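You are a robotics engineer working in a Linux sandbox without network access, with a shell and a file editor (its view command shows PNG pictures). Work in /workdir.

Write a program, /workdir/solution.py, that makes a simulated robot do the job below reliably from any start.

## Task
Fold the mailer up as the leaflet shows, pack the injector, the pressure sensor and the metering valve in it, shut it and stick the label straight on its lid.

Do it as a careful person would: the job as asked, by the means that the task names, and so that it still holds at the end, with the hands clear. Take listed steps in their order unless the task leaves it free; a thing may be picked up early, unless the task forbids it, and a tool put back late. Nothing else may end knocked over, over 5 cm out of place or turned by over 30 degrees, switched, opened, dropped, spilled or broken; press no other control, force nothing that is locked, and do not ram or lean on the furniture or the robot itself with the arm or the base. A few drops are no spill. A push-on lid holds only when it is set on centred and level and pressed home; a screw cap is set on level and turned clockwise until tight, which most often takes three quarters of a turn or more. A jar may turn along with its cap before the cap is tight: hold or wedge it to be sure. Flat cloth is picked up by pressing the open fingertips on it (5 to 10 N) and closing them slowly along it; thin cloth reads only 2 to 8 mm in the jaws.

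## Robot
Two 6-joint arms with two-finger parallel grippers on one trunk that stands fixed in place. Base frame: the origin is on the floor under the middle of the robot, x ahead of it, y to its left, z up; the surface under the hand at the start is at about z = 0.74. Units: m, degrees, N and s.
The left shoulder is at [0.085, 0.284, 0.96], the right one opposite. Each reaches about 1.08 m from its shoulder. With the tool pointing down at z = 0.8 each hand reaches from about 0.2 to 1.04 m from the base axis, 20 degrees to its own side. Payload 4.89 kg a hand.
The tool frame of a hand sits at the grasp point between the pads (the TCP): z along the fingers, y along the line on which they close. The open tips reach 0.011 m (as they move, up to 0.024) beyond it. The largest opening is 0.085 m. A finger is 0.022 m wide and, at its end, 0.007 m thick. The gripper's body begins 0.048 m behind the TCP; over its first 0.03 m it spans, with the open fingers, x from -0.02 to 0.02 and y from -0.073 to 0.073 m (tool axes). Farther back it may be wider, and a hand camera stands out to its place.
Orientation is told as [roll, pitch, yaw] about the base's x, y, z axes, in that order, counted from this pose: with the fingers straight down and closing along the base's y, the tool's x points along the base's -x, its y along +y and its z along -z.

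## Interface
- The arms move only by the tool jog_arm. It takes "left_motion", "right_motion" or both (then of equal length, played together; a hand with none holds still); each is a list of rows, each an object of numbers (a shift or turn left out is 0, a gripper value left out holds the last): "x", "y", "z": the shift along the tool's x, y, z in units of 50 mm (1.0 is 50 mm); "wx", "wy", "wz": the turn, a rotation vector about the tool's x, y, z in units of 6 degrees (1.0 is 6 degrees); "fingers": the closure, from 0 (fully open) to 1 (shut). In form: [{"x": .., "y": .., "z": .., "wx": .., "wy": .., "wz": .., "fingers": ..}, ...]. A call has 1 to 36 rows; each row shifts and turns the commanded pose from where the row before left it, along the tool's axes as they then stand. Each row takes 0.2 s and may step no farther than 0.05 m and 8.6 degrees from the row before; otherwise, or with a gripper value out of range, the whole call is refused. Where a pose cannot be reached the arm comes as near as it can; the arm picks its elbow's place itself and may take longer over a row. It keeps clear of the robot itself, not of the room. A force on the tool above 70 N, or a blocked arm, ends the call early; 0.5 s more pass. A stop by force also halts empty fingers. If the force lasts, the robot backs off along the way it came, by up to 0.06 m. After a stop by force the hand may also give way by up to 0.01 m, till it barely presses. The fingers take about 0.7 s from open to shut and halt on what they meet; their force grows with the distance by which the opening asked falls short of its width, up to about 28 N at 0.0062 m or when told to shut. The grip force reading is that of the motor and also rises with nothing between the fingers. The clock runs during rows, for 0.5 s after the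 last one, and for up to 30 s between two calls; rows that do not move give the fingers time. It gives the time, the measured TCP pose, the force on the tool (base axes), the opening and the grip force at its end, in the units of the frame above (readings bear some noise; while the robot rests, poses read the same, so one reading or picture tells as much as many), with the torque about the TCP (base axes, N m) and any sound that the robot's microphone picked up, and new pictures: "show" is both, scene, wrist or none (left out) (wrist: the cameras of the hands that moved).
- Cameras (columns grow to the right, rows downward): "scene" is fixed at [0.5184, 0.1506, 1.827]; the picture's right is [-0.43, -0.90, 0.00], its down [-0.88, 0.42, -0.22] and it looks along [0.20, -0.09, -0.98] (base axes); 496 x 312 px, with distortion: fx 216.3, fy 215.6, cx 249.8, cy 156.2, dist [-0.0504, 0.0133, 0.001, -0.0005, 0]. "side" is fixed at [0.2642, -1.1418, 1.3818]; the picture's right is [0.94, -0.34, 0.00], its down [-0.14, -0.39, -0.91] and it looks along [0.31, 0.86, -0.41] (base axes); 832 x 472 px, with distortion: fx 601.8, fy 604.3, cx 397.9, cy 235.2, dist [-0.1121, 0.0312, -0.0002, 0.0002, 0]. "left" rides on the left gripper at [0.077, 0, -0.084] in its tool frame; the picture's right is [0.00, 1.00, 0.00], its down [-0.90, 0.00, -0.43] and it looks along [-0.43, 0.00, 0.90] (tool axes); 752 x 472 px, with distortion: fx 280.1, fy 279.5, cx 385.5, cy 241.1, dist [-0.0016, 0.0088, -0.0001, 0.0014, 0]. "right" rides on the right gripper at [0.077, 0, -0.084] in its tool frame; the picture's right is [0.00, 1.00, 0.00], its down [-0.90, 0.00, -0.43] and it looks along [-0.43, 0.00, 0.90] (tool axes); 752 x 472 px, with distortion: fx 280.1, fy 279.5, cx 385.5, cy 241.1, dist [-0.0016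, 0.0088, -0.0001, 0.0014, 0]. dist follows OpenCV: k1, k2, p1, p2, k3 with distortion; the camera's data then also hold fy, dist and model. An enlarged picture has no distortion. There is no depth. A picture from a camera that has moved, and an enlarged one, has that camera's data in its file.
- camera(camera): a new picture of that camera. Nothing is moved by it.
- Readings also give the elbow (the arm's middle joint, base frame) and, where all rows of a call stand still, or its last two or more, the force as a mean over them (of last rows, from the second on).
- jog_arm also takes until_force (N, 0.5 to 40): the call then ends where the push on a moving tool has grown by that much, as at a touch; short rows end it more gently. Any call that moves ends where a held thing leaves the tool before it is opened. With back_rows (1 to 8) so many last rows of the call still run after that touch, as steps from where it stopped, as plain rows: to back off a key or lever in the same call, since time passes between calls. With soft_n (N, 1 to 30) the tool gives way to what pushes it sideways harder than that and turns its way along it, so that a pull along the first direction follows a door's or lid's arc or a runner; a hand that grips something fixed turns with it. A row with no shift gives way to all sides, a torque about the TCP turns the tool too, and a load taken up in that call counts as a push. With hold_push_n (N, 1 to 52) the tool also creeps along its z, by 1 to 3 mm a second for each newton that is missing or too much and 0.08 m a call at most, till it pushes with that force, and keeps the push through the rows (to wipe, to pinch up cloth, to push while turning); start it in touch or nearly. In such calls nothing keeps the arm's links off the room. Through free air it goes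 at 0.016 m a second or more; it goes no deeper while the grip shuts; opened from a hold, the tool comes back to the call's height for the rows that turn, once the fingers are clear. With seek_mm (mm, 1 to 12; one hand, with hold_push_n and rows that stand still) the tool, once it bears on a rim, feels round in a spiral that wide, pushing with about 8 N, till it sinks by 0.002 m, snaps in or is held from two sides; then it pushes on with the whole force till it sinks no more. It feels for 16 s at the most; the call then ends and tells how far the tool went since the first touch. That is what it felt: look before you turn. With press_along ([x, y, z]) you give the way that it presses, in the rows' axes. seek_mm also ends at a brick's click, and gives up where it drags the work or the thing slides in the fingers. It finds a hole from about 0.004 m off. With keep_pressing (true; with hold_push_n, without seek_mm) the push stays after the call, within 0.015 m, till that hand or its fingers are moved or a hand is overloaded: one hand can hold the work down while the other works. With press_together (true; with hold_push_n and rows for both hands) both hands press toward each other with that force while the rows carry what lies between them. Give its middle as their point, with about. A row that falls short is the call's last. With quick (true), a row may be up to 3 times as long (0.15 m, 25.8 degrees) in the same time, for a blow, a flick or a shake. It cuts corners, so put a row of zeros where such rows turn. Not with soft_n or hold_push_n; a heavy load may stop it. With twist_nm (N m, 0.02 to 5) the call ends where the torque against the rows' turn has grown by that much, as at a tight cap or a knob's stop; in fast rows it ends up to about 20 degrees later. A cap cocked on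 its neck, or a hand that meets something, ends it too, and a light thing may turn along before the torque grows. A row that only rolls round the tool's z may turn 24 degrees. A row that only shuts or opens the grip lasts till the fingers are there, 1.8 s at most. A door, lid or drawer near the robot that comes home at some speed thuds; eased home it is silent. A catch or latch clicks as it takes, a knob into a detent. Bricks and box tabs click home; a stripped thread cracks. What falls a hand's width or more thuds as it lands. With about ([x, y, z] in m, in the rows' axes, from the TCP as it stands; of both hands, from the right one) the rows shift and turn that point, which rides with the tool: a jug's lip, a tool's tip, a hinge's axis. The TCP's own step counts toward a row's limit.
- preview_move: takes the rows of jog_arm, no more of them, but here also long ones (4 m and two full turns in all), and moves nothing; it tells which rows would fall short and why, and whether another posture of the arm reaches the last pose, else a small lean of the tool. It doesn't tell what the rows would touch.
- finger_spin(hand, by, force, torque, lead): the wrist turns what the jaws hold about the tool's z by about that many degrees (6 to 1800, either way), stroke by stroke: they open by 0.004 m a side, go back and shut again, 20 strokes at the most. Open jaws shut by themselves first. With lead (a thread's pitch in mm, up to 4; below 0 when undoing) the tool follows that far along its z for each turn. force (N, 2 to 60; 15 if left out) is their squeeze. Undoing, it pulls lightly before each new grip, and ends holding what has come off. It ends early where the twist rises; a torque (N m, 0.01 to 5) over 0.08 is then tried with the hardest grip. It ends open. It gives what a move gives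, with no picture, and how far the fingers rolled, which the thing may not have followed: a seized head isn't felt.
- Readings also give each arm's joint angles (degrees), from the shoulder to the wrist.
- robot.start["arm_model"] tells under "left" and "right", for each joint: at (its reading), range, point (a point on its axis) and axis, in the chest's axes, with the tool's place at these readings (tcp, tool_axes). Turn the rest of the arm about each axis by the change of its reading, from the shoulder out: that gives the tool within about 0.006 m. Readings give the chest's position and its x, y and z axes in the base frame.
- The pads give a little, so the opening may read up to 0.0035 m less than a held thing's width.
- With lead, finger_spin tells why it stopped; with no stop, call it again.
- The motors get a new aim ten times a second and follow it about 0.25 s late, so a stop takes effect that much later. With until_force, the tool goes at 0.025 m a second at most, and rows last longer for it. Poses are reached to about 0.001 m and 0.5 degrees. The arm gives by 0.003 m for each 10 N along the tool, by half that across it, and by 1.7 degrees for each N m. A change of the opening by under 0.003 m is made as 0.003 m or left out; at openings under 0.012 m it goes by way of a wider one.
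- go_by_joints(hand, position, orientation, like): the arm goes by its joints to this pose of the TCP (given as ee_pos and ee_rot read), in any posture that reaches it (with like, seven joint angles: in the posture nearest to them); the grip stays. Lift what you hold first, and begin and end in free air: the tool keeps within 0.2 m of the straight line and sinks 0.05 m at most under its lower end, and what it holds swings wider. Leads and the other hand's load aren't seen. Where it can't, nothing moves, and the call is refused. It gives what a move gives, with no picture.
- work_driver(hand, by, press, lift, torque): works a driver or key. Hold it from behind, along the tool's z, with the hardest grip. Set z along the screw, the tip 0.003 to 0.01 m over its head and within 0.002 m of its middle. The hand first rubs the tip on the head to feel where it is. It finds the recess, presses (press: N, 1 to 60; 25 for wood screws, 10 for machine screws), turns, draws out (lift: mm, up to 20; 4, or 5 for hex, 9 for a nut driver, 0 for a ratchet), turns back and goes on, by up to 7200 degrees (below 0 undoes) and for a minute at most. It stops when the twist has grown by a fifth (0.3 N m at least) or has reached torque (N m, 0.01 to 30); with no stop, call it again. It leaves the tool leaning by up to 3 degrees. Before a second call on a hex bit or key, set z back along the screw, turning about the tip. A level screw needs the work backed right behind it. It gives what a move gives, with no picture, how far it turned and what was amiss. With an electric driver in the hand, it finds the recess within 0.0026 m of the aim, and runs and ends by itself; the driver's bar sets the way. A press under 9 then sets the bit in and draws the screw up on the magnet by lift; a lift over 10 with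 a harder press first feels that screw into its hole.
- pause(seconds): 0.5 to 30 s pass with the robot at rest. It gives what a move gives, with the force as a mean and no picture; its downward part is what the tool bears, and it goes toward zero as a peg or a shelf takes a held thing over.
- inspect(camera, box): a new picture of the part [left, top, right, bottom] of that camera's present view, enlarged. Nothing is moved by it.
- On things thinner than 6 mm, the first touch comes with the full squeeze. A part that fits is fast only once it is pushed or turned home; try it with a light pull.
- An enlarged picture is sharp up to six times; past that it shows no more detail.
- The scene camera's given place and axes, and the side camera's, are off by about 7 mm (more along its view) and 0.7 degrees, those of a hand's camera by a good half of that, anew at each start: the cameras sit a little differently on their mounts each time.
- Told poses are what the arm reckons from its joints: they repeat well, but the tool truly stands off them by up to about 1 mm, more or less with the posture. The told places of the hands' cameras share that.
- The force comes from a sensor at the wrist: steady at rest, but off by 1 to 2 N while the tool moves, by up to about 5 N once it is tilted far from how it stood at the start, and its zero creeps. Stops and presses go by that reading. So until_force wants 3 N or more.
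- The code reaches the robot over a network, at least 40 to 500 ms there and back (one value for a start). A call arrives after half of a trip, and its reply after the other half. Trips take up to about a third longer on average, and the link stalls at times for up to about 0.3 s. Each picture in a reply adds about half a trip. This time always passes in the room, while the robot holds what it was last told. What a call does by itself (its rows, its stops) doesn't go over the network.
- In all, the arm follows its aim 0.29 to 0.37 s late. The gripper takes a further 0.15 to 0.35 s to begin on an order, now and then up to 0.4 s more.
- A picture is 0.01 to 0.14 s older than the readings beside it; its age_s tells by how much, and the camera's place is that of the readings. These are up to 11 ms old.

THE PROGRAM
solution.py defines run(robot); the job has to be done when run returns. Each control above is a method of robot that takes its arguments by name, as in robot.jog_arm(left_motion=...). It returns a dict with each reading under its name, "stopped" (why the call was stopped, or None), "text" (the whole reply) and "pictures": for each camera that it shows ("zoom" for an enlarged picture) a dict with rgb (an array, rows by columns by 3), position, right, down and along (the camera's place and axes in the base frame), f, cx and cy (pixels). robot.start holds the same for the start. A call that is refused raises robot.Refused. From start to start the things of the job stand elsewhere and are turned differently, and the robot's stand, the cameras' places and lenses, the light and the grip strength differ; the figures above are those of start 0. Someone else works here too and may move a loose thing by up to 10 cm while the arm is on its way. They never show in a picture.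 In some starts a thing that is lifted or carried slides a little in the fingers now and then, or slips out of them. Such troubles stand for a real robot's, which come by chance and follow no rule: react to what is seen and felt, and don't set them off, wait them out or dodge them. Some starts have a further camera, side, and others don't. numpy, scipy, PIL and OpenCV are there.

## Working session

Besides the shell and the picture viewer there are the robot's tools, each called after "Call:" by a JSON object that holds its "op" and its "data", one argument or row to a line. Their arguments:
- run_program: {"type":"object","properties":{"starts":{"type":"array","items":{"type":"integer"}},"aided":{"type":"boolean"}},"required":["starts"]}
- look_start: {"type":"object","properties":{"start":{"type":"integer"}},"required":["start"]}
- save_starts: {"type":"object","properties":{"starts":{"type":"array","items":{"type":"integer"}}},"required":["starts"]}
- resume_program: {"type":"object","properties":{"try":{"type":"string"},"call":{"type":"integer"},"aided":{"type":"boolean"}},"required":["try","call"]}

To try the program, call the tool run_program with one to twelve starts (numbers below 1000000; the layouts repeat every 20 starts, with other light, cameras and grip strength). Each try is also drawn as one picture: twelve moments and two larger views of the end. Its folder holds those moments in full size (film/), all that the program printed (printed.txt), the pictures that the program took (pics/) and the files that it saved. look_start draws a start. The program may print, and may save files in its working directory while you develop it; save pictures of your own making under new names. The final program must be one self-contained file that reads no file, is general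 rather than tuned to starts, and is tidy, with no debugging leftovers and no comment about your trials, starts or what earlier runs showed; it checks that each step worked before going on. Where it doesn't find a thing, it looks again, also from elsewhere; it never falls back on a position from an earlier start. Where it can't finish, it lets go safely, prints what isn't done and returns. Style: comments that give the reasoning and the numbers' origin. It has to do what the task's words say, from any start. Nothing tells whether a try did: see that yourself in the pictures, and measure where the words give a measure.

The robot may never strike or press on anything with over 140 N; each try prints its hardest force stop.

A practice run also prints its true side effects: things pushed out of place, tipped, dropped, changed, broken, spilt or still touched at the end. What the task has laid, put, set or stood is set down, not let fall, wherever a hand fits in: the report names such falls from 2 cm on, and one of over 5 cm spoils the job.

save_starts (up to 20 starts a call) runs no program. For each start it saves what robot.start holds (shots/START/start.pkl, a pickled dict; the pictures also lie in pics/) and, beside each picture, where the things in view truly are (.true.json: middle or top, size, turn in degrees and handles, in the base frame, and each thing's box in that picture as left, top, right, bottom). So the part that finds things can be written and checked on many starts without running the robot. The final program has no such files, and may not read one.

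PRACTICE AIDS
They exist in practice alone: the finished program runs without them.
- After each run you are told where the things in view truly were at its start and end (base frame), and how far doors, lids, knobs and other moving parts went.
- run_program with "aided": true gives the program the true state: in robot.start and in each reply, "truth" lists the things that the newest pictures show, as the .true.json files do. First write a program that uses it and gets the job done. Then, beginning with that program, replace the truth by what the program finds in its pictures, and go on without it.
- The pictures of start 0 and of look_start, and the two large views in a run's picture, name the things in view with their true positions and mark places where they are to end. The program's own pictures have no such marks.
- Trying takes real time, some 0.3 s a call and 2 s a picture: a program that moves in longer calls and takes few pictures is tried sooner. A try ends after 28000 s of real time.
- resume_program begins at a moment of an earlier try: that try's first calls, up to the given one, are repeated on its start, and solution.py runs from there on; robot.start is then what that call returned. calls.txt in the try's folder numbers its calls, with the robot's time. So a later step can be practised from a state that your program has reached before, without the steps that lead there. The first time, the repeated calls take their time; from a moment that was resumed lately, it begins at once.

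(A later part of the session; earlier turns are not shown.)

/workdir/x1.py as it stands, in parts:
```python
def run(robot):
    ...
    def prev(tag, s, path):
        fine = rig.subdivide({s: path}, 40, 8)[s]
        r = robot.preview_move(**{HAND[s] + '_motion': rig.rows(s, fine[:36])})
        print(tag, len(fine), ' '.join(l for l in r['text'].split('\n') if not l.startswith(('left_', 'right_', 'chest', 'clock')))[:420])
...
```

Call:
{"op": "run_program", "data": {
  "starts": [1103,1206,1308,1409,1511,1612,1713,1815,1916,2018],
  "aided": false
}}

```text
start 1103: the program ran to its end; ended at 586 s after 317 calls; force stops 1, the hardest at 70 N; side effects: none; picture: runs/070_start1103/film.png
truly, at the start (base frame, m): mailer middle [0.639, -0.01, 0.741], turned -90.0 degrees; injector middle [0.6, 0.29, 0.75], turned -108.0 degrees; mailer inside top [0.643, -0.01, 0.743], turned -90.0 degrees; pressure sensor middle [0.748, 0.36, 0.752], turned -87.0 degrees; metering valve middle [0.754, 0.174, 0.751], turned 171.0 degrees; label middle [0.682, -0.4, 0.816], turned -100.0 degrees; label feeder middle [0.734, -0.409, 0.777], turned -100.0 degrees; mailer right inner wall middle [0.64, -0.199, 0.741], turned to 0.0 degrees (shut 90.0, open 0.0); mailer left inner wall middle [0.638, 0.178, 0.741], turned to 0.0 degrees (shut 90.0, open 0.0); mailer right wall top middle [0.639, -0.17, 0.741], turned to 0.0 degrees (shut 90.0, open 0.0); mailer left wall top middle [0.638, 0.149, 0.741], turned to -0.0 degrees (shut 90.0, open 0.0); mailer right outer wall middle [0.639, -0.14, 0.741], turned to -0.0 degrees (shut 90.0, open 0.0); mailer right back ear middle [0.713, -0.131, 0.741], turned to 0.0 degrees (shut 90.0, open 0.0);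 mailer left front ear middle [0.564, 0.11, 0.741], turned to -0.0 degrees (shut 90.0, open 0.0); mailer left outer wall middle [0.638, 0.12, 0.741], turned to -0.0 degrees (shut 90.0, open 0.0); mailer right front ear middle [0.565, -0.132, 0.741], turned to -0.0 degrees (shut 90.0, open 0.0)
truly, at the end (base frame, m): mailer middle [0.566, -0.062, 0.741], turned -92.0 degrees; injector middle [0.551, -0.053, 0.753], turned 88.0 degrees; mailer inside top [0.57, -0.062, 0.743], turned -92.0 degrees; pressure sensor middle [0.592, -0.012, 0.755], turned 90.0 degrees; metering valve middle [0.584, -0.107, 0.754], turned 82.0 degrees; label middle [0.567, -0.08, 0.794], turned -95.0 degrees; mailer lid middle [0.566, -0.062, 0.792], turned to 91.5 degrees (shut 90.0, open 0.0); mailer right wall top middle [0.562, -0.162, 0.794], turned to 93.2 degrees (shut 90.0, open 0.0); mailer back wall middle [0.614, -0.064, 0.768], turned to 91.3 degrees (shut 90.0, open 0.0); mailer right lid wing middle [0.563, -0.153, 0.773], turned to 90.3 degrees (shut 90.0, open 0.0); mailer left wall top middle [0.57, 0.039, 0.794], turned to 93.2 degrees (shut 90.0, open 0.0); mailer right inner wall middle [0.562, -0.158, 0.768], turned to 86.0 degrees (shut 90.0, open 0.0); mailer right back ear middle [0.589, -0.163, 0.766], turned to 89.4 degrees (shut 90.0, open 0.0); mailer tuck flap middle [0.52, -0.06, 0.767], turned to 88.0 degrees (shut 90.0, open 0.0); mailer front wall middle [0.517, -0.059, 0.768], turned to 89.2 degrees (shut 90.0, open 0.0); mailer right outer wall middle [0.562, -0.165, 0.768], turned to 89.5 degrees (shut 90.0, open 0.0)
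truly, parts that move: mailer right inner wall turns from 90 (shut) to 0 (open) degrees: 0 at the start, 0 to 110.1 on the way, 86 at the end; mailer left inner wall turns from 90 (shut) to 0 (open) degrees: 0 at the start, 0 to 109.2 on the way, 86 at the end; mailer right wall top turns from 90 (shut) to 0 (open) degrees: 0 at the start, -0.1 to 94.2 on the way, 93.2 at the end; mailer left wall top turns from 90 (shut) to 0 (open) degrees: -0 at the start, -0.1 to 96.1 on the way, 93.2 at the end; mailer right outer wall turns from 90 (shut) to 0 (open) degrees: -0 at the start, -0 to 102.4 on the way, 89.5 at the end; mailer right back ear turns from 90 (shut) to 0 (open) degrees: 0 at the start, -1 to 172 on the way, 89.4 at the end; mailer left front ear turns from 90 (shut) to 0 (open) degrees: -0 at the start, -10.8 to 172 on the way, 89.4 at the end; mailer left outer wall turns from 90 (shut) to 0 (open) degrees: -0 at the start, -0 to 102.2 on the way, 89.5 at the end
Done.

start 1206: the program ran to its end; ended at 612 s after 306 calls; force stops 0; side effects: none; picture: runs/070_start1206/film.png
truly, at the start (base frame, m): mailer middle [0.671, -0.01, 0.741], turned -87.0 degrees; injector middle [0.708, 0.342, 0.75], turned -89.0 degrees; mailer inside top [0.675, -0.01, 0.743], turned -87.0 degrees; pressure sensor middle [0.796, 0.236, 0.752], turned -102.0 degrees; metering valve middle [0.927, 0.211, 0.751], turned -131.0 degrees; label middle [0.841, -0.362, 0.816], turned -58.0 degrees; mailer right wall top middle [0.678, -0.17, 0.741], turned to 0.0 degrees (shut 90.0, open 0.0); mailer right outer wall middle [0.677, -0.14, 0.741], turned to -0.0 degrees (shut 90.0, open 0.0); mailer right front ear middle [0.602, -0.134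, 0.741], turned to -0.0 degrees (shut 90.0, open 0.0); mailer right inner wall middle [0.679, -0.199, 0.741], turned to 0.0 degrees (shut 90.0, open 0.0); mailer right back ear middle [0.75, -0.127, 0.741], turned to 0.0 degrees (shut 90.0, open 0.0); mailer front wall middle [0.596, -0.013, 0.741], turned to -0.0 degrees (shut 90.0, open 0.0); mailer back wall middle [0.747, -0.007, 0.741], turned to -0.0 degrees (shut 90.0, open 0.0); mailer right lid wing middle [0.826, -0.114, 0.741], turned to 0.0 degrees (shut 90.0, open 0.0); mailer lid middle [0.82, -0.003, 0.741], turned to -0.0 degrees (shut 90.0, open 0.0); mailer left inner wall middle [0.663, 0.179, 0.741], turned to 0.0 degrees (shut 90.0, open 0.0)
truly, at the end (base frame, m): mailer middle [0.659, -0.057, 0.741], turned -90.0 degrees; injector middle [0.644, -0.049, 0.753], turned 91.0 degrees; mailer inside top [0.663, -0.057, 0.743], turned -90.0 degrees; pressure sensor middle [0.689, 0.002, 0.755], turned 106.0 degrees; metering valve middle [0.68, -0.105, 0.754], turned 88.0 degrees; label middle [0.66, -0.077, 0.794], turned -89.0 degrees; mailer lid middle [0.659, -0.057, 0.792], turned to 91.5 degrees (shut 90.0, open 0.0); mailer right wall top middle [0.659, -0.157, 0.794], turned to 93.6 degrees (shut 90.0, open 0.0); mailer back wall middle [0.707, -0.057, 0.768], turned to 91.3 degrees (shut 90.0, open 0.0); mailer right lid wing middle [0.66, -0.148, 0.773], turned to 92.6 degrees (shut 90.0, open 0.0); mailer left wall top middle [0.659, 0.043, 0.794], turned to 92.7 degrees (shut 90.0, open 0.0); mailer right inner wall middle [0.659, -0.153, 0.768], turned to 85.6 degrees (shut 90.0, open 0.0); mailer right back ear middle [0.686, -0.157, 0.766], turned to 89.4 degrees (shut 90.0,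 open 0.0); mailer tuck flap middle [0.613, -0.057, 0.767], turned to 88.0 degrees (shut 90.0, open 0.0); mailer right outer wall middle [0.659, -0.16, 0.768], turned to 89.5 degrees (shut 90.0, open 0.0); mailer front wall middle [0.61, -0.057, 0.768], turned to 89.1 degrees (shut 90.0, open 0.0)
truly, parts that move: mailer right wall top turns from 90 (shut) to 0 (open) degrees: 0 at the start, -0.1 to 97.6 on the way, 93.6 at the end; mailer right outer wall turns from 90 (shut) to 0 (open) degrees: -0 at the start, -0 to 103.1 on the way, 89.5 at the end; mailer right front ear turns from 90 (shut) to 0 (open) degrees: -0 at the start, -9.3 to 172 on the way, 89.4 at the end; mailer right inner wall turns from 90 (shut) to 0 (open) degrees: 0 at the start, 0 to 108.6 on the way, 85.6 at the end; mailer right back ear turns from 90 (shut) to 0 (open) degrees: 0 at the start, -0.9 to 172 on the way, 89.4 at the end; mailer front wall turns from 90 (shut) to 0 (open) degrees: -0 at the start, -0.1 to 140 on the way, 89.1 at the end; mailer back wall turns from 90 (shut) to 0 (open) degrees: -0 at the start, -0.1 to 137.7 on the way, 91.3 at the end; mailer right lid wing turns from 90 (shut) to 0 (open) degrees: 0 at the start, 0 to 172 on the way, 92.6 at the end
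Done.

start 1308: the program ran to its end; ended at 603 s after 307 calls; force stops 0; side effects: none; picture: runs/070_start1308/film.png
truly, at the start (base frame, m): mailer middle [0.639, -0.018, 0.741], turned -82.0 degrees; injector middle [0.644, 0.333, 0.75], turned -81.0 degrees; mailer inside top [0.643, -0.017, 0.743], turned -82.0 degrees; pressure sensor middle [0.721, 0.245, 0.752], turned -123.0 degrees; metering valve middle [0.812, 0.368, 0.751], turned -17.0 degrees; label middle [0.838, -0.39, 0.816], turned -50.0 degrees; mailer right inner wall middle [0.666, -0.205, 0.741], turned to 0.0 degrees (shut 90.0, open 0.0); mailer left inner wall middle [0.612, 0.169, 0.741], turned to 0.0 degrees (shut 90.0, open 0.0); mailer right wall top middle [0.662, -0.176, 0.741], turned to 0.0 degrees (shut 90.0, open 0.0); mailer right front ear middle [0.583, -0.148, 0.741], turned to -0.0 degrees (shut 90.0, open 0.0); mailer right outer wall middle [0.658, -0.147, 0.741], turned to -0.0 degrees (shut 90.0, open 0.0); mailer left wall top middle [0.617, 0.14, 0.741], turned to -0.0 degrees (shut 90.0, open 0.0); mailer left outer wall middle [0.621, 0.111, 0.741], turned to -0.0 degrees (shut 90.0, open 0.0); mailer right back ear middle [0.73, -0.127, 0.741], turned to 0.0 degrees (shut 90.0, open 0.0); mailer left front ear middle [0.549, 0.091, 0.741], turned to -0.0 degrees (shut 90.0, open 0.0); mailer left back ear middle [0.695, 0.112, 0.741], turned to 0.0 degrees (shut 90.0, open 0.0)
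truly, at the end (base frame, m): mailer middle [0.561, -0.058, 0.741], turned -90.0 degrees; injector middle [0.547, -0.049, 0.753], turned 90.0 degrees; mailer inside top [0.565, -0.058, 0.743], turned -90.0 degrees; pressure sensor middle [0.586, -0.004, 0.755], turned 89.0 degrees; metering valve middle [0.584, -0.106, 0.754], turned 89.0 degrees; label middle [0.56, -0.078, 0.794], turned -90.0 degrees; mailer lid middle [0.561, -0.058, 0.792], turned to 91.5 degrees (shut 90.0, open 0.0); mailer right wall top middle [0.561, -0.159, 0.794], turned to 93.6 degrees (shut 90.0, open 0.0); mailer back wall middle [0.609, -0.058, 0.768], turned to 91.3 degrees (shut 90.0, open 0.0); mailer right lid wing middle [0.562, -0.15, 0.773], turned to 89.9 degrees (shut 90.0, open 0.0); mailer left wall top middle [0.56, 0.042, 0.794], turned to 93.3 degrees (shut 90.0, open 0.0); mailer right inner wall middle [0.561, -0.155, 0.768], turned to 85.6 degrees (shut 90.0, open 0.0); mailer right back ear middle [0.589, -0.158, 0.766], turned to 89.4 degrees (shut 90.0, open 0.0); mailer right outer wall middle [0.561, -0.162, 0.768], turned to 89.5 degrees (shut 90.0, open 0.0); mailer tuck flap middle [0.514, -0.059, 0.767], turned to 88.0 degrees (shut 90.0, open 0.0); mailer front wall middle [0.511, -0.059, 0.768], turned to 89.2 degrees (shut 90.0, open 0.0)
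truly, parts that move: mailer right inner wall turns from 90 (shut) to 0 (open) degrees: 0 at the start, 0 to 108 on the way, 85.6 at the end; mailer left inner wall turns from 90 (shut) to 0 (open) degrees: 0 at the start, 0 to 109 on the way, 85.9 at the end; mailer right wall top turns from 90 (shut) to 0 (open) degrees: 0 at the start, -0.1 to 98 on the way, 93.6 at the end; mailer right front ear turns from 90 (shut) to 0 (open) degrees: -0 at the start, -9.7 to 172 on the way, 89.4 at the end; mailer right outer wall turns from 90 (shut) to 0 (open) degrees: -0 at the start, -0 to 102.5 on the way, 89.5 at the end; mailer left wall top turns from 90 (shut) to 0 (open) degrees: -0 at the start, -0 to 96.4 on the way, 93.3 at the end; mailer left outer wall turns from 90 (shut) to 0 (open) degrees: -0 at the start, -0 to 102.3 on the way, 89.5 at the end; mailer right back ear turns from 90 (shut) to 0 (open) degrees: 0 at the start, -1.2 to 172 on the way, 89.4 at the end
Done.

start 1409: the program ran to its end; ended at 629 s after 336 calls; force stops 0; side effects: none; picture: runs/070_start1409/film.png
truly, at the start (base frame, m): mailer middle [0.644, 0.035, 0.741], turned -118.0 degrees; injector middle [0.598, 0.285, 0.75], turned -75.0 degrees; mailer inside top [0.647, 0.034, 0.743], turned -118.0 degrees; pressure sensor middle [0.676, 0.292, 0.752], turned -73.0 degrees; metering valve middle [0.779, 0.284, 0.751], turned -69.0 degrees; label middle [0.628, -0.345, 0.816], turned -52.0 degrees; mailer left inner wall middle [0.731, 0.203, 0.741], turned to 0.0 degrees (shut 90.0, open 0.0); mailer left front ear middle [0.634, 0.177, 0.741], turned to -0.0 degrees (shut 90.0, open 0.0); mailer right inner wall middle [0.556, -0.132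, 0.741], turned to 0.0 degrees (shut 90.0, open 0.0); mailer left wall top middle [0.718, 0.177, 0.741], turned to -0.0 degrees (shut 90.0, open 0.0); mailer right wall top middle [0.57, -0.106, 0.741], turned to 0.0 degrees (shut 90.0, open 0.0); mailer left outer wall middle [0.704, 0.151, 0.741], turned to -0.0 degrees (shut 90.0, open 0.0); label feeder middle [0.67, -0.312, 0.777], turned -52.0 degrees; mailer right outer wall middle [0.584, -0.08, 0.741], turned to -0.0 degrees (shut 90.0, open 0.0); mailer right back ear middle [0.653, -0.106, 0.741], turned to 0.0 degrees (shut 90.0, open 0.0); mailer right front ear middle [0.522, -0.038, 0.741], turned to -0.0 degrees (shut 90.0, open 0.0)
truly, at the end (base frame, m): mailer middle [0.561, 0.084, 0.741], turned -91.0 degrees; injector middle [0.544, 0.091, 0.753], turned 89.0 degrees; mailer inside top [0.565, 0.084, 0.743], turned -91.0 degrees; pressure sensor middle [0.578, 0.129, 0.755], turned 87.0 degrees; metering valve middle [0.581, 0.034, 0.754], turned 89.0 degrees; label middle [0.564, 0.063, 0.794], turned -91.0 degrees; mailer lid middle [0.561, 0.084, 0.792], turned to 91.5 degrees (shut 90.0, open 0.0); mailer right wall top middle [0.559, -0.016, 0.794], turned to 93.4 degrees (shut 90.0, open 0.0); mailer back wall middle [0.609, 0.083, 0.768], turned to 91.3 degrees (shut 90.0, open 0.0); mailer right lid wing middle [0.56, -0.008, 0.773], turned to 90.6 degrees (shut 90.0, open 0.0); mailer left wall top middle [0.562, 0.184, 0.794], turned to 92.3 degrees (shut 90.0, open 0.0); mailer right back ear middle [0.586, -0.017, 0.766], turned to 89.4 degrees (shut 90.0, open 0.0); mailer right inner wall middle [0.559, -0.012, 0.768], turned to 85.8 degrees (shut 90.0, open 0.0); mailer right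 outer wall middle [0.559, -0.02, 0.768], turned to 89.5 degrees (shut 90.0, open 0.0); mailer tuck flap middle [0.514, 0.085, 0.767], turned to 88.0 degrees (shut 90.0, open 0.0); mailer front wall middle [0.511, 0.085, 0.768], turned to 89.2 degrees (shut 90.0, open 0.0)
truly, parts that move: mailer left inner wall turns from 90 (shut) to 0 (open) degrees: 0 at the start, 0 to 109.4 on the way, 86.9 at the end; mailer left front ear turns from 90 (shut) to 0 (open) degrees: -0 at the start, -8.6 to 172 on the way, 89.4 at the end; mailer right inner wall turns from 90 (shut) to 0 (open) degrees: 0 at the start, 0 to 110 on the way, 85.8 at the end; mailer left wall top turns from 90 (shut) to 0 (open) degrees: -0 at the start, -0.1 to 94 on the way, 92.3 at the end; mailer right wall top turns from 90 (shut) to 0 (open) degrees: 0 at the start, -0.1 to 94.2 on the way, 93.4 at the end; mailer left outer wall turns from 90 (shut) to 0 (open) degrees: -0 at the start, -0 to 102.6 on the way, 89.5 at the end; mailer right outer wall turns from 90 (shut) to 0 (open) degrees: -0 at the start, -0 to 102.5 on the way, 89.5 at the end; mailer right back ear turns from 90 (shut) to 0 (open) degrees: 0 at the start, -1.1 to 172 on the way, 89.4 at the end
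Done.

start 1511: the program ran to its end; ended at 758 s after 338 calls; force stops 0; side effects: none; picture: runs/070_start1511/film.png
truly, at the start (base frame, m): mailer middle [0.785, -0.094, 0.741], turned -72.0 degrees; injector middle [0.653, 0.339, 0.75], turned -101.0 degrees; mailer inside top [0.789, -0.092, 0.743], turned -72.0 degrees; pressure sensor middle [0.778, 0.246, 0.752], turned -69.0 degrees; metering valve middle [0.664, 0.196, 0.751], turned 161.0 degrees; label middle [0.908, -0.316, 0.816], turned -75.0 degrees; mailer front wall middle [0.714, -0.117, 0.741], turned to 0.0 degrees (shut 90.0, open 0.0); mailer right front ear middle [0.753, -0.232, 0.741], turned to -0.0 degrees (shut 90.0, open 0.0); mailer left front ear middle [0.677, -0.002, 0.741], turned to -0.0 degrees (shut 90.0, open 0.0); mailer right outer wall middle [0.826, -0.217, 0.741], turned to -0.0 degrees (shut 90.0, open 0.0); mailer left outer wall middle [0.745, 0.03, 0.741], turned to -0.0 degrees (shut 90.0, open 0.0); mailer right wall top middle [0.835, -0.245, 0.741], turned to 0.0 degrees (shut 90.0, open 0.0); mailer left inner wall middle [0.726, 0.086, 0.741], turned to 0.0 degrees (shut 90.0, open 0.0); mailer left wall top middle [0.735, 0.058, 0.741], turned to -0.0 degrees (shut 90.0, open 0.0); mailer right inner wall middle [0.844, -0.273, 0.741], turned to 0.0 degrees (shut 90.0, open 0.0); mailer back wall middle [0.857, -0.07, 0.741], turned to -0.0 degrees (shut 90.0, open 0.0)
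truly, at the end (base frame, m): mailer middle [0.61, -0.058, 0.741], turned -90.0 degrees; injector middle [0.594, -0.052, 0.753], turned 92.0 degrees; mailer inside top [0.614, -0.058, 0.743], turned -90.0 degrees; pressure sensor middle [0.63, -0.009, 0.755], turned 100.0 degrees; metering valve middle [0.631, -0.104, 0.754], turned 87.0 degrees; label middle [0.61, -0.078, 0.794], turned -90.0 degrees; mailer lid middle [0.61, -0.058, 0.792], turned to 91.5 degrees (shut 90.0, open 0.0); mailer right wall top middle [0.61, -0.158, 0.794], turned to 93.4 degrees (shut 90.0, open 0.0); mailer back wall middle [0.658, -0.057, 0.768], turned to 91.3 degrees (shut 90.0, open 0.0); mailer right lid wing middle [0.611, -0.148, 0.773], turned to 93.5 degrees (shut 90.0, open 0.0); mailer left wall top middle [0.609, 0.043, 0.794], turned to 92.9 degrees (shut 90.0, open 0.0); mailer right inner wall middle [0.61, -0.154, 0.768], turned to 85.8 degrees (shut 90.0, open 0.0); mailer right back ear middle [0.637, -0.158, 0.766], turned to 89.4 degrees (shut 90.0, open 0.0); mailer tuck flap middle [0.563, -0.058, 0.767], turned to 88.0 degrees (shut 90.0, open 0.0); mailer right outer wall middle [0.61, -0.161, 0.768], turned to 89.5 degrees (shut 90.0, open 0.0); mailer front wall middle [0.56, -0.058, 0.768], turned to 89.2 degrees (shut 90.0, open 0.0)
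truly, parts that move: mailer front wall turns from 90 (shut) to 0 (open) degrees: 0 at the start, -0.1 to 140.4 on the way, 89.2 at the end; mailer right front ear turns from 90 (shut) to 0 (open) degrees: -0 at the start, -10 to 172 on the way, 89.4 at the end; mailer left front ear turns from 90 (shut) to 0 (open) degrees: -0 at the start, -10.1 to 172 on the way, 89.4 at the end; mailer right outer wall turns from 90 (shut) to 0 (open) degrees: -0 at the start, -0 to 102.1 on the way, 89.5 at the end; mailer left outer wall turns from 90 (shut) to 0 (open) degrees: -0 at the start, -0 to 102.4 on the way, 89.5 at the end; mailer right wall top turns from 90 (shut) to 0 (open) degrees: 0 at the start, -0.1 to 94.2 on the way, 93.4 at the end; mailer left inner wall turns from 90 (shut) to 0 (open) degrees: 0 at the start, 0 to 109 on the way, 86.3 at the end; mailer left wall top turns from 90 (shut) to 0 (open) degrees: -0 at the start, -0.1 to 94.6 on the way, 92.9 at the end
Done.

start 1612: the program ran to its end; ended at 727 s after 351 calls; force stops 0; side effects: none; picture: runs/070_start1612/film.png
truly, at the start (base frame, m): mailer middle [0.704, 0.031, 0.741], turned 43.0 degrees; injector middle [0.565, 0.34, 0.75], turned -97.0 degrees; mailer inside top [0.701, 0.034, 0.743], turned 43.0 degrees; pressure sensor middle [0.739, 0.373, 0.752], turned -105.0 degrees; metering valve middle [0.797, 0.271, 0.751], turned 0.0 degrees; label middle [0.685, -0.26, 0.816], turned -87.0 degrees; label feeder middle [0.738, -0.257, 0.777], turned -87.0 degrees; mailer left front ear middle [0.665, -0.105, 0.741], turned to -0.0 degrees (shut 90.0, open 0.0); mailer left inner wall middle [0.565, -0.097, 0.741], turned to 0.0 degrees (shut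 90.0, open 0.0); mailer left wall top middle [0.587, -0.077, 0.741], turned to -0.0 degrees (shut 90.0, open 0.0); mailer left outer wall middle [0.609, -0.057, 0.741], turned to -0.0 degrees (shut 90.0, open 0.0); mailer front wall middle [0.755, -0.024, 0.741], turned to 0.0 degrees (shut 90.0, open 0.0); mailer left back ear middle [0.565, 0.004, 0.741], turned to 0.0 degrees (shut 90.0, open 0.0); mailer right lid wing middle [0.684, 0.217, 0.741], turned to 0.0 degrees (shut 90.0, open 0.0); mailer tuck flap middle [0.555, 0.193, 0.741], turned to -0.0 degrees (shut 90.0, open 0.0); mailer back wall middle [0.653, 0.087, 0.741], turned to -0.0 degrees (shut 90.0, open 0.0)
truly, at the end (base frame, m): mailer middle [0.559, 0.1, 0.741], turned -88.0 degrees; injector middle [0.543, 0.105, 0.753], turned 93.0 degrees; mailer inside top [0.563, 0.1, 0.743], turned -88.0 degrees; pressure sensor middle [0.575, 0.153, 0.755], turned 90.0 degrees; metering valve middle [0.581, 0.053, 0.754], turned 89.0 degrees; label middle [0.56, 0.079, 0.794], turned -88.0 degrees; mailer lid middle [0.56, 0.1, 0.792], turned to 91.5 degrees (shut 90.0, open 0.0); mailer right wall top middle [0.562, 0.0, 0.794], turned to 93.5 degrees (shut 90.0, open 0.0); mailer back wall middle [0.608, 0.101, 0.768], turned to 91.3 degrees (shut 90.0, open 0.0); mailer right lid wing middle [0.563, 0.008, 0.773], turned to 91.3 degrees (shut 90.0, open 0.0); mailer left wall top middle [0.556, 0.2, 0.794], turned to 92.5 degrees (shut 90.0, open 0.0); mailer right inner wall middle [0.562, 0.004, 0.768], turned to 85.7 degrees (shut 90.0, open 0.0); mailer right back ear middle [0.589, 0.001, 0.766], turned to 89.4 degrees (shut 90.0, open 0.0); mailer tuck flap middle [0.513, 0.099, 0.767],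 turned to 88.0 degrees (shut 90.0, open 0.0); mailer front wall middle [0.51, 0.099, 0.768], turned to 89.1 degrees (shut 90.0, open 0.0); mailer right outer wall middle [0.562, -0.004, 0.768], turned to 89.5 degrees (shut 90.0, open 0.0)
truly, parts that move: mailer left front ear turns from 90 (shut) to 0 (open) degrees: -0 at the start, -8.4 to 172 on the way, 89.4 at the end; mailer left inner wall turns from 90 (shut) to 0 (open) degrees: 0 at the start, 0 to 108.9 on the way, 86.8 at the end; mailer left wall top turns from 90 (shut) to 0 (open) degrees: -0 at the start, -0.1 to 94.4 on the way, 92.5 at the end; mailer left outer wall turns from 90 (shut) to 0 (open) degrees: -0 at the start, -0 to 102.5 on the way, 89.5 at the end; mailer front wall turns from 90 (shut) to 0 (open) degrees: 0 at the start, -0.2 to 139.4 on the way, 89.1 at the end; mailer left back ear turns from 90 (shut) to 0 (open) degrees: 0 at the start, -5.3 to 172 on the way, 89.4 at the end; mailer right lid wing turns from 90 (shut) to 0 (open) degrees: 0 at the start, 0 to 172 on the way, 91.3 at the end; mailer tuck flap turns from 90 (shut) to 0 (open) degrees: -0 at the start, -0 to 123.5 on the way, 88 at the end
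Done.

start 1713: the program ran to its end; ended at 652 s after 320 calls; force stops 0; side effects: none; picture: runs/070_start1713/film.png
truly, at the start (base frame, m): mailer middle [0.711, -0.031, 0.741], turned -92.0 degrees; injector middle [0.682, 0.235, 0.75], turned -103.0 degrees; mailer inside top [0.715, -0.031, 0.743], turned -92.0 degrees; pressure sensor middle [0.836, 0.243, 0.752], turned -78.0 degrees; metering valve middle [0.6, 0.146, 0.751], turned 95.0 degrees; label middle [0.84, -0.427, 0.816], turned -119.0 degrees; mailer right inner wall middle [0.704, -0.22, 0.741], turned to 0.0 degrees (shut 90.0, open 0.0); mailer right wall top middle [0.705, -0.191, 0.741], turned to 0.0 degrees (shut 90.0, open 0.0); mailer left inner wall middle [0.719, 0.158, 0.741], turned to 0.0 degrees (shut 90.0, open 0.0); mailer right front ear middle [0.633, -0.149, 0.741], turned to -0.0 degrees (shut 90.0, open 0.0); mailer left front ear middle [0.642, 0.093, 0.741], turned to -0.0 degrees (shut 90.0, open 0.0); mailer left wall top middle [0.717, 0.129, 0.741], turned to -0.0 degrees (shut 90.0, open 0.0); mailer right outer wall middle [0.707, -0.161, 0.741], turned to -0.0 degrees (shut 90.0, open 0.0); mailer left outer wall middle [0.716, 0.099, 0.741], turned to -0.0 degrees (shut 90.0, open 0.0); mailer right back ear middle [0.781, -0.155, 0.741], turned to 0.0 degrees (shut 90.0, open 0.0); mailer left back ear middle [0.79, 0.087, 0.741], turned to 0.0 degrees (shut 90.0, open 0.0)
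truly, at the end (base frame, m): mailer middle [0.607, -0.058, 0.741], turned -90.0 degrees; injector middle [0.592, -0.049, 0.753], turned 90.0 degrees; mailer inside top [0.611, -0.058, 0.743], turned -90.0 degrees; pressure sensor middle [0.625, -0.008, 0.755], turned 92.0 degrees; metering valve middle [0.628, -0.104, 0.754], turned 85.0 degrees; label middle [0.609, -0.079, 0.794], turned -93.0 degrees; mailer lid middle [0.608, -0.058, 0.792], turned to 91.5 degrees (shut 90.0, open 0.0); mailer right wall top middle [0.607, -0.158, 0.794], turned to 93.3 degrees (shut 90.0, open 0.0); mailer back wall middle [0.656, -0.058, 0.768], turned to 91.3 degrees (shut 90.0, open 0.0); mailer right lid wing middle [0.608, -0.149, 0.773], turned to 91.0 degrees (shut 90.0, open 0.0); mailer left wall top middle [0.608, 0.043, 0.794], turned to 93.1 degrees (shut 90.0, open 0.0); mailer right inner wall middle [0.607, -0.154, 0.768], turned to 85.9 degrees (shut 90.0, open 0.0); mailer right back ear middle [0.634, -0.158, 0.766], turned to 89.4 degrees (shut 90.0, open 0.0); mailer tuck flap middle [0.561, -0.057, 0.767], turned to 88.0 degrees (shut 90.0, open 0.0); mailer front wall middle [0.558, -0.057, 0.768], turned to 89.1 degrees (shut 90.0, open 0.0); mailer right outer wall middle [0.607, -0.161, 0.768], turned to 89.5 degrees (shut 90.0, open 0.0)
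truly, parts that move: mailer right inner wall turns from 90 (shut) to 0 (open) degrees: 0 at the start, 0 to 109.8 on the way, 85.9 at the end; mailer right wall top turns from 90 (shut) to 0 (open) degrees: 0 at the start, -0.1 to 94.2 on the way, 93.3 at the end; mailer left inner wall turns from 90 (shut) to 0 (open) degrees: 0 at the start, 0 to 109 on the way, 86.1 at the end; mailer right front ear turns from 90 (shut) to 0 (open) degrees: -0 at the start, -8.2 to 172 on the way, 89.4 at the end; mailer left front ear turns from 90 (shut) to 0 (open) degrees: -0 at the start, -8.3 to 172 on the way, 89.4 at the end; mailer left wall top turns from 90 (shut) to 0 (open) degrees: -0 at the start, -0.1 to 98 on the way, 93.1 at the end; mailer right outer wall turns from 90 (shut) to 0 (open) degrees: -0 at the start, -0 to 102 on the way, 89.5 at the end; mailer left outer wall turns from 90 (shut) to 0 (open) degrees: -0 at the start, -0 to 102 on the way, 89.5 at the end
Done.

start 1815: the program ran to its end; ended at 598 s after 328 calls; force stops 1, the hardest at 392 N; side effects: none; picture: runs/070_start1815/film.png
truly, at the start (base frame, m): mailer middle [0.694, -0.107, 0.741], turned -113.0 degrees; injector middle [0.678, 0.172, 0.75], turned -86.0 degrees; mailer inside top [0.697, -0.108, 0.743], turned -113.0 degrees; pressure sensor middle [0.77, 0.187, 0.752], turned -61.0 degrees; metering valve middle [0.632, 0.306, 0.751], turned 126.0 degrees; label middle [0.802, -0.405, 0.816], turned -76.0 degrees; mailer right outer wall middle [0.643, -0.226, 0.741], turned to -0.0 degrees (shut 90.0, open 0.0); mailer right wall top middle [0.631, -0.253, 0.741], turned to 0.0 degrees (shut 90.0, open 0.0); mailer right inner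 wall middle [0.619, -0.28, 0.741], turned to 0.0 degrees (shut 90.0, open 0.0); mailer right front ear middle [0.578, -0.189, 0.741], turned to -0.0 degrees (shut 90.0, open 0.0); mailer right back ear middle [0.714, -0.247, 0.741], turned to 0.0 degrees (shut 90.0, open 0.0); mailer front wall middle [0.625, -0.077, 0.741], turned to 0.0 degrees (shut 90.0, open 0.0); mailer back wall middle [0.763, -0.136, 0.741], turned to -0.0 degrees (shut 90.0, open 0.0); mailer right lid wing middle [0.788, -0.268, 0.741], turned to 0.0 degrees (shut 90.0, open 0.0); mailer lid middle [0.831, -0.165, 0.741], turned to -0.0 degrees (shut 90.0, open 0.0); label feeder middle [0.854, -0.393, 0.777], turned -76.0 degrees
truly, at the end (base frame, m): mailer middle [0.609, -0.057, 0.741], turned -90.0 degrees; injector middle [0.59, -0.048, 0.753], turned 91.0 degrees; mailer inside top [0.613, -0.057, 0.743], turned -90.0 degrees; pressure sensor middle [0.63, -0.004, 0.755], turned 88.0 degrees; metering valve middle [0.628, -0.102, 0.754], turned 86.0 degrees; label middle [0.609, -0.08, 0.794], turned -90.0 degrees; mailer lid middle [0.609, -0.057, 0.792], turned to 91.5 degrees (shut 90.0, open 0.0); mailer right wall top middle [0.609, -0.157, 0.794], turned to 93.3 degrees (shut 90.0, open 0.0); mailer back wall middle [0.657, -0.057, 0.768], turned to 91.3 degrees (shut 90.0, open 0.0); mailer right lid wing middle [0.61, -0.149, 0.773], turned to 90.5 degrees (shut 90.0, open 0.0); mailer left wall top middle [0.609, 0.043, 0.794], turned to 92.3 degrees (shut 90.0, open 0.0); mailer right inner wall middle [0.609, -0.154, 0.768], turned to 86.0 degrees (shut 90.0, open 0.0); mailer right back ear middle [0.636, -0.157, 0.766], turned to 89.4 degrees (shut 90.0, open 0.0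); mailer tuck flap middle [0.562, -0.057, 0.767], turned to 88.0 degrees (shut 90.0, open 0.0); mailer front wall middle [0.559, -0.057, 0.768], turned to 89.2 degrees (shut 90.0, open 0.0); mailer right outer wall middle [0.609, -0.161, 0.768], turned to 89.5 degrees (shut 90.0, open 0.0)
truly, parts that move: mailer right outer wall turns from 90 (shut) to 0 (open) degrees: -0 at the start, -0 to 101.9 on the way, 89.5 at the end; mailer right wall top turns from 90 (shut) to 0 (open) degrees: 0 at the start, -1 to 94.2 on the way, 93.3 at the end; mailer right inner wall turns from 90 (shut) to 0 (open) degrees: 0 at the start, 0 to 109.9 on the way, 86 at the end; mailer right front ear turns from 90 (shut) to 0 (open) degrees: -0 at the start, -7.3 to 172 on the way, 89.4 at the end; mailer right back ear turns from 90 (shut) to 0 (open) degrees: 0 at the start, -0.9 to 172 on the way, 89.4 at the end; mailer front wall turns from 90 (shut) to 0 (open) degrees: 0 at the start, -0.1 to 138.9 on the way, 89.2 at the end; mailer back wall turns from 90 (shut) to 0 (open) degrees: -0 at the start, -0.2 to 137.7 on the way, 91.3 at the end; mailer right lid wing turns from 90 (shut) to 0 (open) degrees: 0 at the start, 0 to 172 on the way, 90.5 at the end
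Done.

start 1916: the program ran to its end; ended at 640 s after 332 calls; force stops 0; side effects: none; picture: runs/070_start1916/film.png
truly, at the start (base frame, m): mailer middle [0.71, -0.089, 0.741], turned -109.0 degrees; injector middle [0.671, 0.235, 0.75], turned -82.0 degrees; mailer inside top [0.713, -0.09, 0.743], turned -109.0 degrees; pressure sensor middle [0.904, 0.253, 0.752], turned -110.0 degrees; metering valve middle [0.882, 0.156, 0.751], turned 82.0 degrees; label middle [0.854, -0.363, 0.816], turned -118.0 degrees; mailer right front ear middle [0.601, -0.18, 0.741], turned to -0.0 degrees (shut 90.0, open 0.0); mailer right outer wall middle [0.668, -0.212, 0.741], turned to -0.0 degrees (shut 90.0, open 0.0); mailer right wall top middle [0.658, -0.24, 0.741], turned to 0.0 degrees (shut 90.0, open 0.0); mailer right inner wall middle [0.649, -0.268, 0.741], turned to 0.0 degrees (shut 90.0, open 0.0); mailer left front ear middle [0.678, 0.05, 0.741], turned to -0.0 degrees (shut 90.0, open 0.0); mailer left inner wall middle [0.77, 0.09, 0.741], turned to 0.0 degrees (shut 90.0, open 0.0); mailer right back ear middle [0.741, -0.227, 0.741], turned to 0.0 degrees (shut 90.0, open 0.0); mailer front wall middle [0.638, -0.065, 0.741], turned to 0.0 degrees (shut 90.0, open 0.0); mailer left wall top middle [0.761, 0.063, 0.741], turned to -0.0 degrees (shut 90.0, open 0.0); mailer left outer wall middle [0.751, 0.034, 0.741], turned to -0.0 degrees (shut 90.0, open 0.0)
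truly, at the end (base frame, m): mailer middle [0.659, -0.062, 0.741], turned -91.0 degrees; injector middle [0.645, -0.051, 0.753], turned 90.0 degrees; mailer inside top [0.663, -0.062, 0.743], turned -91.0 degrees; pressure sensor middle [0.691, -0.008, 0.755], turned 93.0 degrees; metering valve middle [0.68, -0.109, 0.754], turned 83.0 degrees; label middle [0.66, -0.082, 0.794], turned -90.0 degrees; mailer lid middle [0.66, -0.062, 0.792], turned to 91.5 degrees (shut 90.0, open 0.0); mailer right wall top middle [0.658, -0.162, 0.794], turned to 93.5 degrees (shut 90.0, open 0.0); mailer back wall middle [0.708, -0.062, 0.768], turned to 91.3 degrees (shut 90.0, open 0.0); mailer right lid wing middle [0.659, -0.153, 0.773], turned to 90.4 degrees (shut 90.0, open 0.0); mailer left wall top middle [0.66, 0.039, 0.794], turned to 92.6 degrees (shut 90.0, open 0.0); mailer right inner wall middle [0.658, -0.158, 0.768], turned to 85.7 degrees (shut 90.0, open 0.0); mailer right back ear middle [0.686, -0.162, 0.766], turned to 89.4 degrees (shut 90.0, open 0.0); mailer tuck flap middle [0.613, -0.061, 0.767], turned to 88.0 degrees (shut 90.0, open 0.0); mailer front wall middle [0.61, -0.061, 0.768], turned to 89.2 degrees (shut 90.0, open 0.0); mailer right outer wall middle [0.658, -0.165, 0.768], turned to 89.5 degrees (shut 90.0, open 0.0)
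truly, parts that move: mailer right front ear turns from 90 (shut) to 0 (open) degrees: -0 at the start, -5.3 to 172 on the way, 89.4 at the end; mailer right outer wall turns from 90 (shut) to 0 (open) degrees: -0 at the start, -0 to 102.6 on the way, 89.5 at the end; mailer right wall top turns from 90 (shut) to 0 (open) degrees: 0 at the start, -0.1 to 97.7 on the way, 93.5 at the end; mailer right inner wall turns from 90 (shut) to 0 (open) degrees: 0 at the start, 0 to 108.9 on the way, 85.7 at the end; mailer left front ear turns from 90 (shut) to 0 (open) degrees: -0 at the start, -5.4 to 172 on the way, 89.4 at the end; mailer left inner wall turns from 90 (shut) to 0 (open) degrees: 0 at the start, 0 to 109.3 on the way, 86.6 at the end; mailer right back ear turns from 90 (shut) to 0 (open) degrees: 0 at the start, -0.9 to 172 on the way, 89.4 at the end; mailer front wall turns from 90 (shut) to 0 (open) degrees: 0 at the start, -0.1 to 137.7 on the way, 89.2 at the end
Done.

start 2018: the program ran to its end; ended at 678 s after 312 calls; force stops 0; side effects: none; picture: runs/070_start2018/film.png
truly, at the start (base frame, m): mailer middle [0.79, -0.121, 0.742], turned -58.0 degrees; injector middle [0.702, 0.322, 0.75], turned -112.0 degrees; mailer inside top [0.794, -0.119, 0.743], turned -58.0 degrees; pressure sensor middle [0.792, 0.31, 0.752], turned -119.0 degrees; metering valve middle [0.888, 0.253, 0.751], turned -120.0 degrees; label middle [0.792, -0.368, 0.816], turned -105.0 degrees; mailer front wall middle [0.727, -0.161, 0.741], turned to 0.0 degrees (shut 90.0, open 0.0); mailer right front ear middle [0.792, -0.263, 0.741], turned to 0.0 degrees (shut 90.0, open 0.0); label feeder middle [0.843, -0.381, 0.777],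 turned -105.0 degrees; mailer left front ear middle [0.664, -0.057, 0.742], turned to -0.0 degrees (shut 90.0, open 0.0); mailer right outer wall middle [0.859, -0.231, 0.742], turned to 0.0 degrees (shut 90.0, open 0.0); mailer right wall top middle [0.875, -0.256, 0.742], turned to -0.0 degrees (shut 90.0, open 0.0); mailer right inner wall middle [0.89, -0.281, 0.742], turned to -0.0 degrees (shut 90.0, open 0.0); mailer left outer wall middle [0.722, -0.011, 0.742], turned to -0.0 degrees (shut 90.0, open 0.0); mailer left wall top middle [0.706, 0.015, 0.742], turned to 0.0 degrees (shut 90.0, open 0.0); mailer back wall middle [0.855, -0.081, 0.742], turned to -0.0 degrees (shut 90.0, open 0.0)
truly, at the end (base frame, m): mailer middle [0.66, -0.056, 0.741], turned -89.0 degrees; injector middle [0.644, -0.05, 0.753], turned 91.0 degrees; mailer inside top [0.664, -0.056, 0.743], turned -89.0 degrees; pressure sensor middle [0.678, -0.001, 0.755], turned 89.0 degrees; metering valve middle [0.682, -0.098, 0.754], turned 88.0 degrees; label middle [0.66, -0.077, 0.794], turned -89.0 degrees; mailer lid middle [0.66, -0.056, 0.792], turned to 91.5 degrees (shut 90.0, open 0.0); mailer right wall top middle [0.661, -0.157, 0.794], turned to 93.4 degrees (shut 90.0, open 0.0); mailer back wall middle [0.708, -0.056, 0.768], turned to 91.3 degrees (shut 90.0, open 0.0); mailer right lid wing middle [0.662, -0.147, 0.773], turned to 93.2 degrees (shut 90.0, open 0.0); mailer left wall top middle [0.659, 0.044, 0.794], turned to 93.0 degrees (shut 90.0, open 0.0); mailer right inner wall middle [0.661, -0.153, 0.768], turned to 85.8 degrees (shut 90.0, open 0.0); mailer right back ear middle [0.689, -0.156, 0.766], turned to 89.4 degrees (shut 90.0, open 0.0); mailer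 tuck flap middle [0.614, -0.057, 0.767], turned to 88.0 degrees (shut 90.0, open 0.0); mailer front wall middle [0.611, -0.057, 0.768], turned to 89.2 degrees (shut 90.0, open 0.0); mailer right outer wall middle [0.661, -0.16, 0.768], turned to 89.5 degrees (shut 90.0, open 0.0)
truly, parts that move: mailer front wall turns from 90 (shut) to 0 (open) degrees: 0 at the start, -0.1 to 138.5 on the way, 89.2 at the end; mailer right front ear turns from 90 (shut) to 0 (open) degrees: 0 at the start, -6.6 to 172 on the way, 89.4 at the end; mailer left front ear turns from 90 (shut) to 0 (open) degrees: -0 at the start, -6.6 to 172 on the way, 89.4 at the end; mailer right outer wall turns from 90 (shut) to 0 (open) degrees: 0 at the start, 0 to 102.4 on the way, 89.5 at the end; mailer right wall top turns from 90 (shut) to 0 (open) degrees: -0 at the start, -0.1 to 94.3 on the way, 93.4 at the end; mailer right inner wall turns from 90 (shut) to 0 (open) degrees: -0 at the start, -0 to 109.7 on the way, 85.8 at the end; mailer left outer wall turns from 90 (shut) to 0 (open) degrees: -0 at the start, -0 to 102.3 on the way, 89.5 at the end; mailer left wall top turns from 90 (shut) to 0 (open) degrees: 0 at the start, -0.1 to 94.1 on the way, 93 at the end
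Done.
```

```bash
cd /workdir; ls runs/070_start1815 runs/070_start1815/pics | head -80; cat runs/070_start1815/printed.txt; grep -n -i "force\|stop" runs/070_start1815/calls.txt | grep -v until_force | head -20; head -5 runs/070_start1815/calls.txt | cut -c1-400
```

```text
runs/070_start1815:
calls.txt
film
film.png
pics
printed.txt
solution.py

runs/070_start1815/pics:
000_left.json
000_left.png
000_right.json
000_right.png
000_scene.json
000_scene.png
000_side.json
000_side.png
002_right.json
002_right.png
003_left.json
003_left.png
006_right.json
006_right.png
007_left.json
007_left.png
009_right.json
009_right.png
010_left.json
010_left.png
013_left.json
013_left.png
021_right.json
021_right.png
025_left.json
025_left.png
040_left.json
040_left.png
054_left.json
054_left.png
057_right.json
057_right.png
058_left.json
058_left.png
070_right.json
070_right.png
071_left.json
071_left.png
079_right.json
079_right.png
080_left.json
080_left.png
087_right.json
087_right.png
088_left.json
088_left.png
106_right.json
106_right.png
107_left.json
107_left.png
112_right.json
112_right.png
117_right.json
117_right.png
125_right.json
125_right.png
129_right.json
129_right.png
130_left.json
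130_left.png
136_left.json
136_left.png
143_left.json
143_left.png
148_left.json
148_left.png
152_right.json
152_right.png
153_left.json
153_left.png
159_right.json
Done.
1 2.1 s jog_arm
2 2.1 s camera
3 2.2 s camera
4 5.9 s jog_arm
5 6.0 s camera
```

```bash
cd /workdir && cat runs/070_start1103/printed.txt; grep -n -i "stop" runs/070_start1103/calls.txt | head -20 | cut -c1-300
```

```text
Done.
```

```bash
cd /workdir && cat runs/070_start1815/calls.txt | awk '{printf "%s:%s:%s  ", $1,$2,$4; if (NF>4) printf "[%s] ", $0} END{print ""}' | sed 's/jog_arm/j/g; s/camera/C/g; s/preview_move/p/g' | fold -w 200; ls runs/070_start1815/film
```

```text
1:2.1:j  2:2.1:C  3:2.2:C  4:5.9:j  5:6.0:C  6:6.1:C  7:10.5:j  8:10.6:C  9:10.7:C  10:14.6:j  11:14.7:C  12:17.9:j  13:19.8:j  14:24.0:j  15:26.0:j  16:28.1:j  17:28.2:C  18:31.2:j  19:33.0:j  20:33.
0:C  21:34.9:j  22:37.0:j  23:39.1:j  24:40.4:j  25:41.2:j  26:42.9:j  27:44.6:j  28:45.9:j  29:47.8:j  30:50.2:j  31:52.0:j  32:52.0:C  33:53.9:j  34:56.0:j  35:58.1:j  36:59.3:j  37:60.2:j  38:62.3:
j  39:64.0:j  40:65.9:j  41:67.8:j  42:70.6:j  43:70.7:C  44:73.6:j  45:73.6:C  46:73.7:C  47:76.6:j  48:77.9:j  49:84.8:j  50:85.5:j  51:87.3:j  52:88.8:j  53:90.7:j  54:92.2:j  55:94.1:j  56:94.2:C 
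 57:94.2:C  58:97.9:j  59:99.1:j  60:101.0:j  61:102.5:j  62:104.2:j  63:104.2:C  64:104.3:C  65:107.2:j  66:108.4:j  67:109.5:j  68:111.0:j  69:112.7:j  70:112.7:C  71:112.8:C  72:115.8:j  73:117.5:j
  74:118.6:j  75:120.3:j  76:121.8:j  77:123.3:j  78:124.9:j  79:129.8:j  80:132.1:j  81:136.1:j  82:137.9:j  83:138.8:j  84:141.9:j  85:141.9:C  86:142.1:C  87:144.6:j  88:145.9:j  89:147.5:j  90:149
.3:j  91:149.3:C  92:154.0:j  93:156.2:j  94:158.1:j  95:158.2:C  96:162.8:j  97:164.2:j  98:169.1:j  99:170.4:j  100:172.1:j  101:172.1:C  102:174.2:j  103:175.4:j  104:178.2:j  105:178.3:C  106:178.
4:C  107:180.9:j  108:182.1:j  109:183.8:j  110:185.6:j  111:185.6:C  112:190.4:j  113:191.8:j  114:196.7:j  115:197.9:j  116:199.8:j  117:199.9:C  118:204.8:j  119:207.5:j  120:209.2:j  121:209.2:C  
122:211.3:j  123:212.6:j  124:215.1:j  125:215.2:C  126:215.3:C  127:217.8:j  128:219.0:j  129:220.7:j  130:222.5:j  131:222.5:C  132:227.3:j  133:230.2:j  134:231.9:j  135:231.9:C  136:235.0:j  137:2
36.2:j  138:237.7:j  139:239.0:j  140:241.6:j  141:241.6:C  142:241.7:C  143:244.9:j  144:246.5:j  145:249.2:j  146:250.1:j  147:250.1:C  148:255.8:j  149:258.1:j  150:259.2:j  151:260.9:j  152:263.8:
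j  153:264.9:j  154:265.9:j  155:266.8:j  156:267.7:j  157:268.6:j  158:270.8:j  159:273.1:j  160:275.2:j  161:276.5:j  162:277.4:j  163:279.2:j  164:281.6:j  165:282.8:j  166:284.3:j  167:285.5:j  16
8:289.4:j  169:289.4:C  170:289.5:C  171:293.7:j  172:295.6:j  173:297.1:j  174:304.0:j  175:305.5:j  176:307.2:j  177:308.9:j  178:309.0:C  179:314.1:j  180:315.5:j  181:316.6:j  182:319.5:j  183:320
.6:j  184:321.6:j  185:322.5:j  186:324.8:j  187:326.9:j  188:328.1:j  189:329.0:j  190:330.9:j  191:332.5:j  192:334.9:j  193:335.0:C  194:339.2:j  195:342.9:j  196:345.5:j  197:349.2:j  198:350.7:j 
 199:352.4:j  200:354.7:j  201:354.7:C  202:356.8:j  203:358.1:j  204:361.4:j  205:361.5:C  206:361.6:C  207:366.5:j  208:368.0:j  209:369.7:j  210:370.5:j  211:370.6:C  212:375.5:j  213:379.2:j  214:
381.9:j  215:385.0:j  216:386.5:j  217:388.1:j  218:390.4:j  219:390.5:C  220:394.6:j  221:397.6:j  222:399.5:j  223:401.4:j  224:404.0:j  225:404.1:C  226:406.3:j  227:407.6:j  228:410.0:j  229:410.1
:C  230:410.2:C  231:413.1:j  232:414.9:j  233:414.9:C  234:416.7:j  235:418.8:j  236:420.7:j  237:422.0:j  238:423.9:j  239:424.8:j  240:424.8:C  241:427.4:j  242:430.5:j  243:431.8:j  244:433.3:j  2
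45:435.0:j  246:436.8:j  247:439.9:j  248:439.9:C  249:442.0:j  250:442.0:C  251:442.1:C  252:445.3:j  253:446.4:j  254:446.4:C  255:448.3:j  256:450.4:j  257:452.5:j  258:453.8:j  259:458.8:j  260:45
9.7:j  261:459.7:C  262:461.9:j  263:464.9:j  264:466.7:j  265:468.2:j  266:469.9:j  267:471.2:j  268:474.2:j  269:474.3:C  270:476.4:j  271:476.5:C  272:476.6:C  273:479.8:j  274:480.9:j  275:481.0:C
  276:482.2:j  277:484.3:j  278:486.4:j  279:487.6:j  280:493.1:j  281:494.0:j  282:494.1:C  283:496.4:j  284:499.5:j  285:500.5:j  286:501.8:j  287:503.5:j  288:505.0:j  289:508.1:j  290:508.1:C  291
:512.2:j  292:513.5:j  293:515.2:j  294:516.0:j  295:516.1:C  296:521.0:j  297:523.1:j  298:525.1:j  299:527.1:j  300:529.3:j  301:530.6:j  302:532.5:j  303:533.8:j  304:536.1:j  305:536.1:C  306:536.
2:C  307:539.7:j  308:539.8:C  309:544.5:j  310:546.6:j  311:549.5:j  312:551.8:j  313:557.0:j  314:559.5:j  315:561.0:j  316:561.1:C  317:566.0:j  318:567.7:j  319:569.6:j  320:573.9:j  321:577.7:j  
322:578.5:j  323:583.2:j  324:588.5:j  325:593.8:j  326:594.9:j  327:598.0:j  328:598.0:C  
00_0s.png
01_26s.png
02_56s.png
03_85s.png
04_111s.png
05_142s.png
06_192s.png
07_245s.png
08_306s.png
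09_379s.png
10_496s.png
11_598s.png
```

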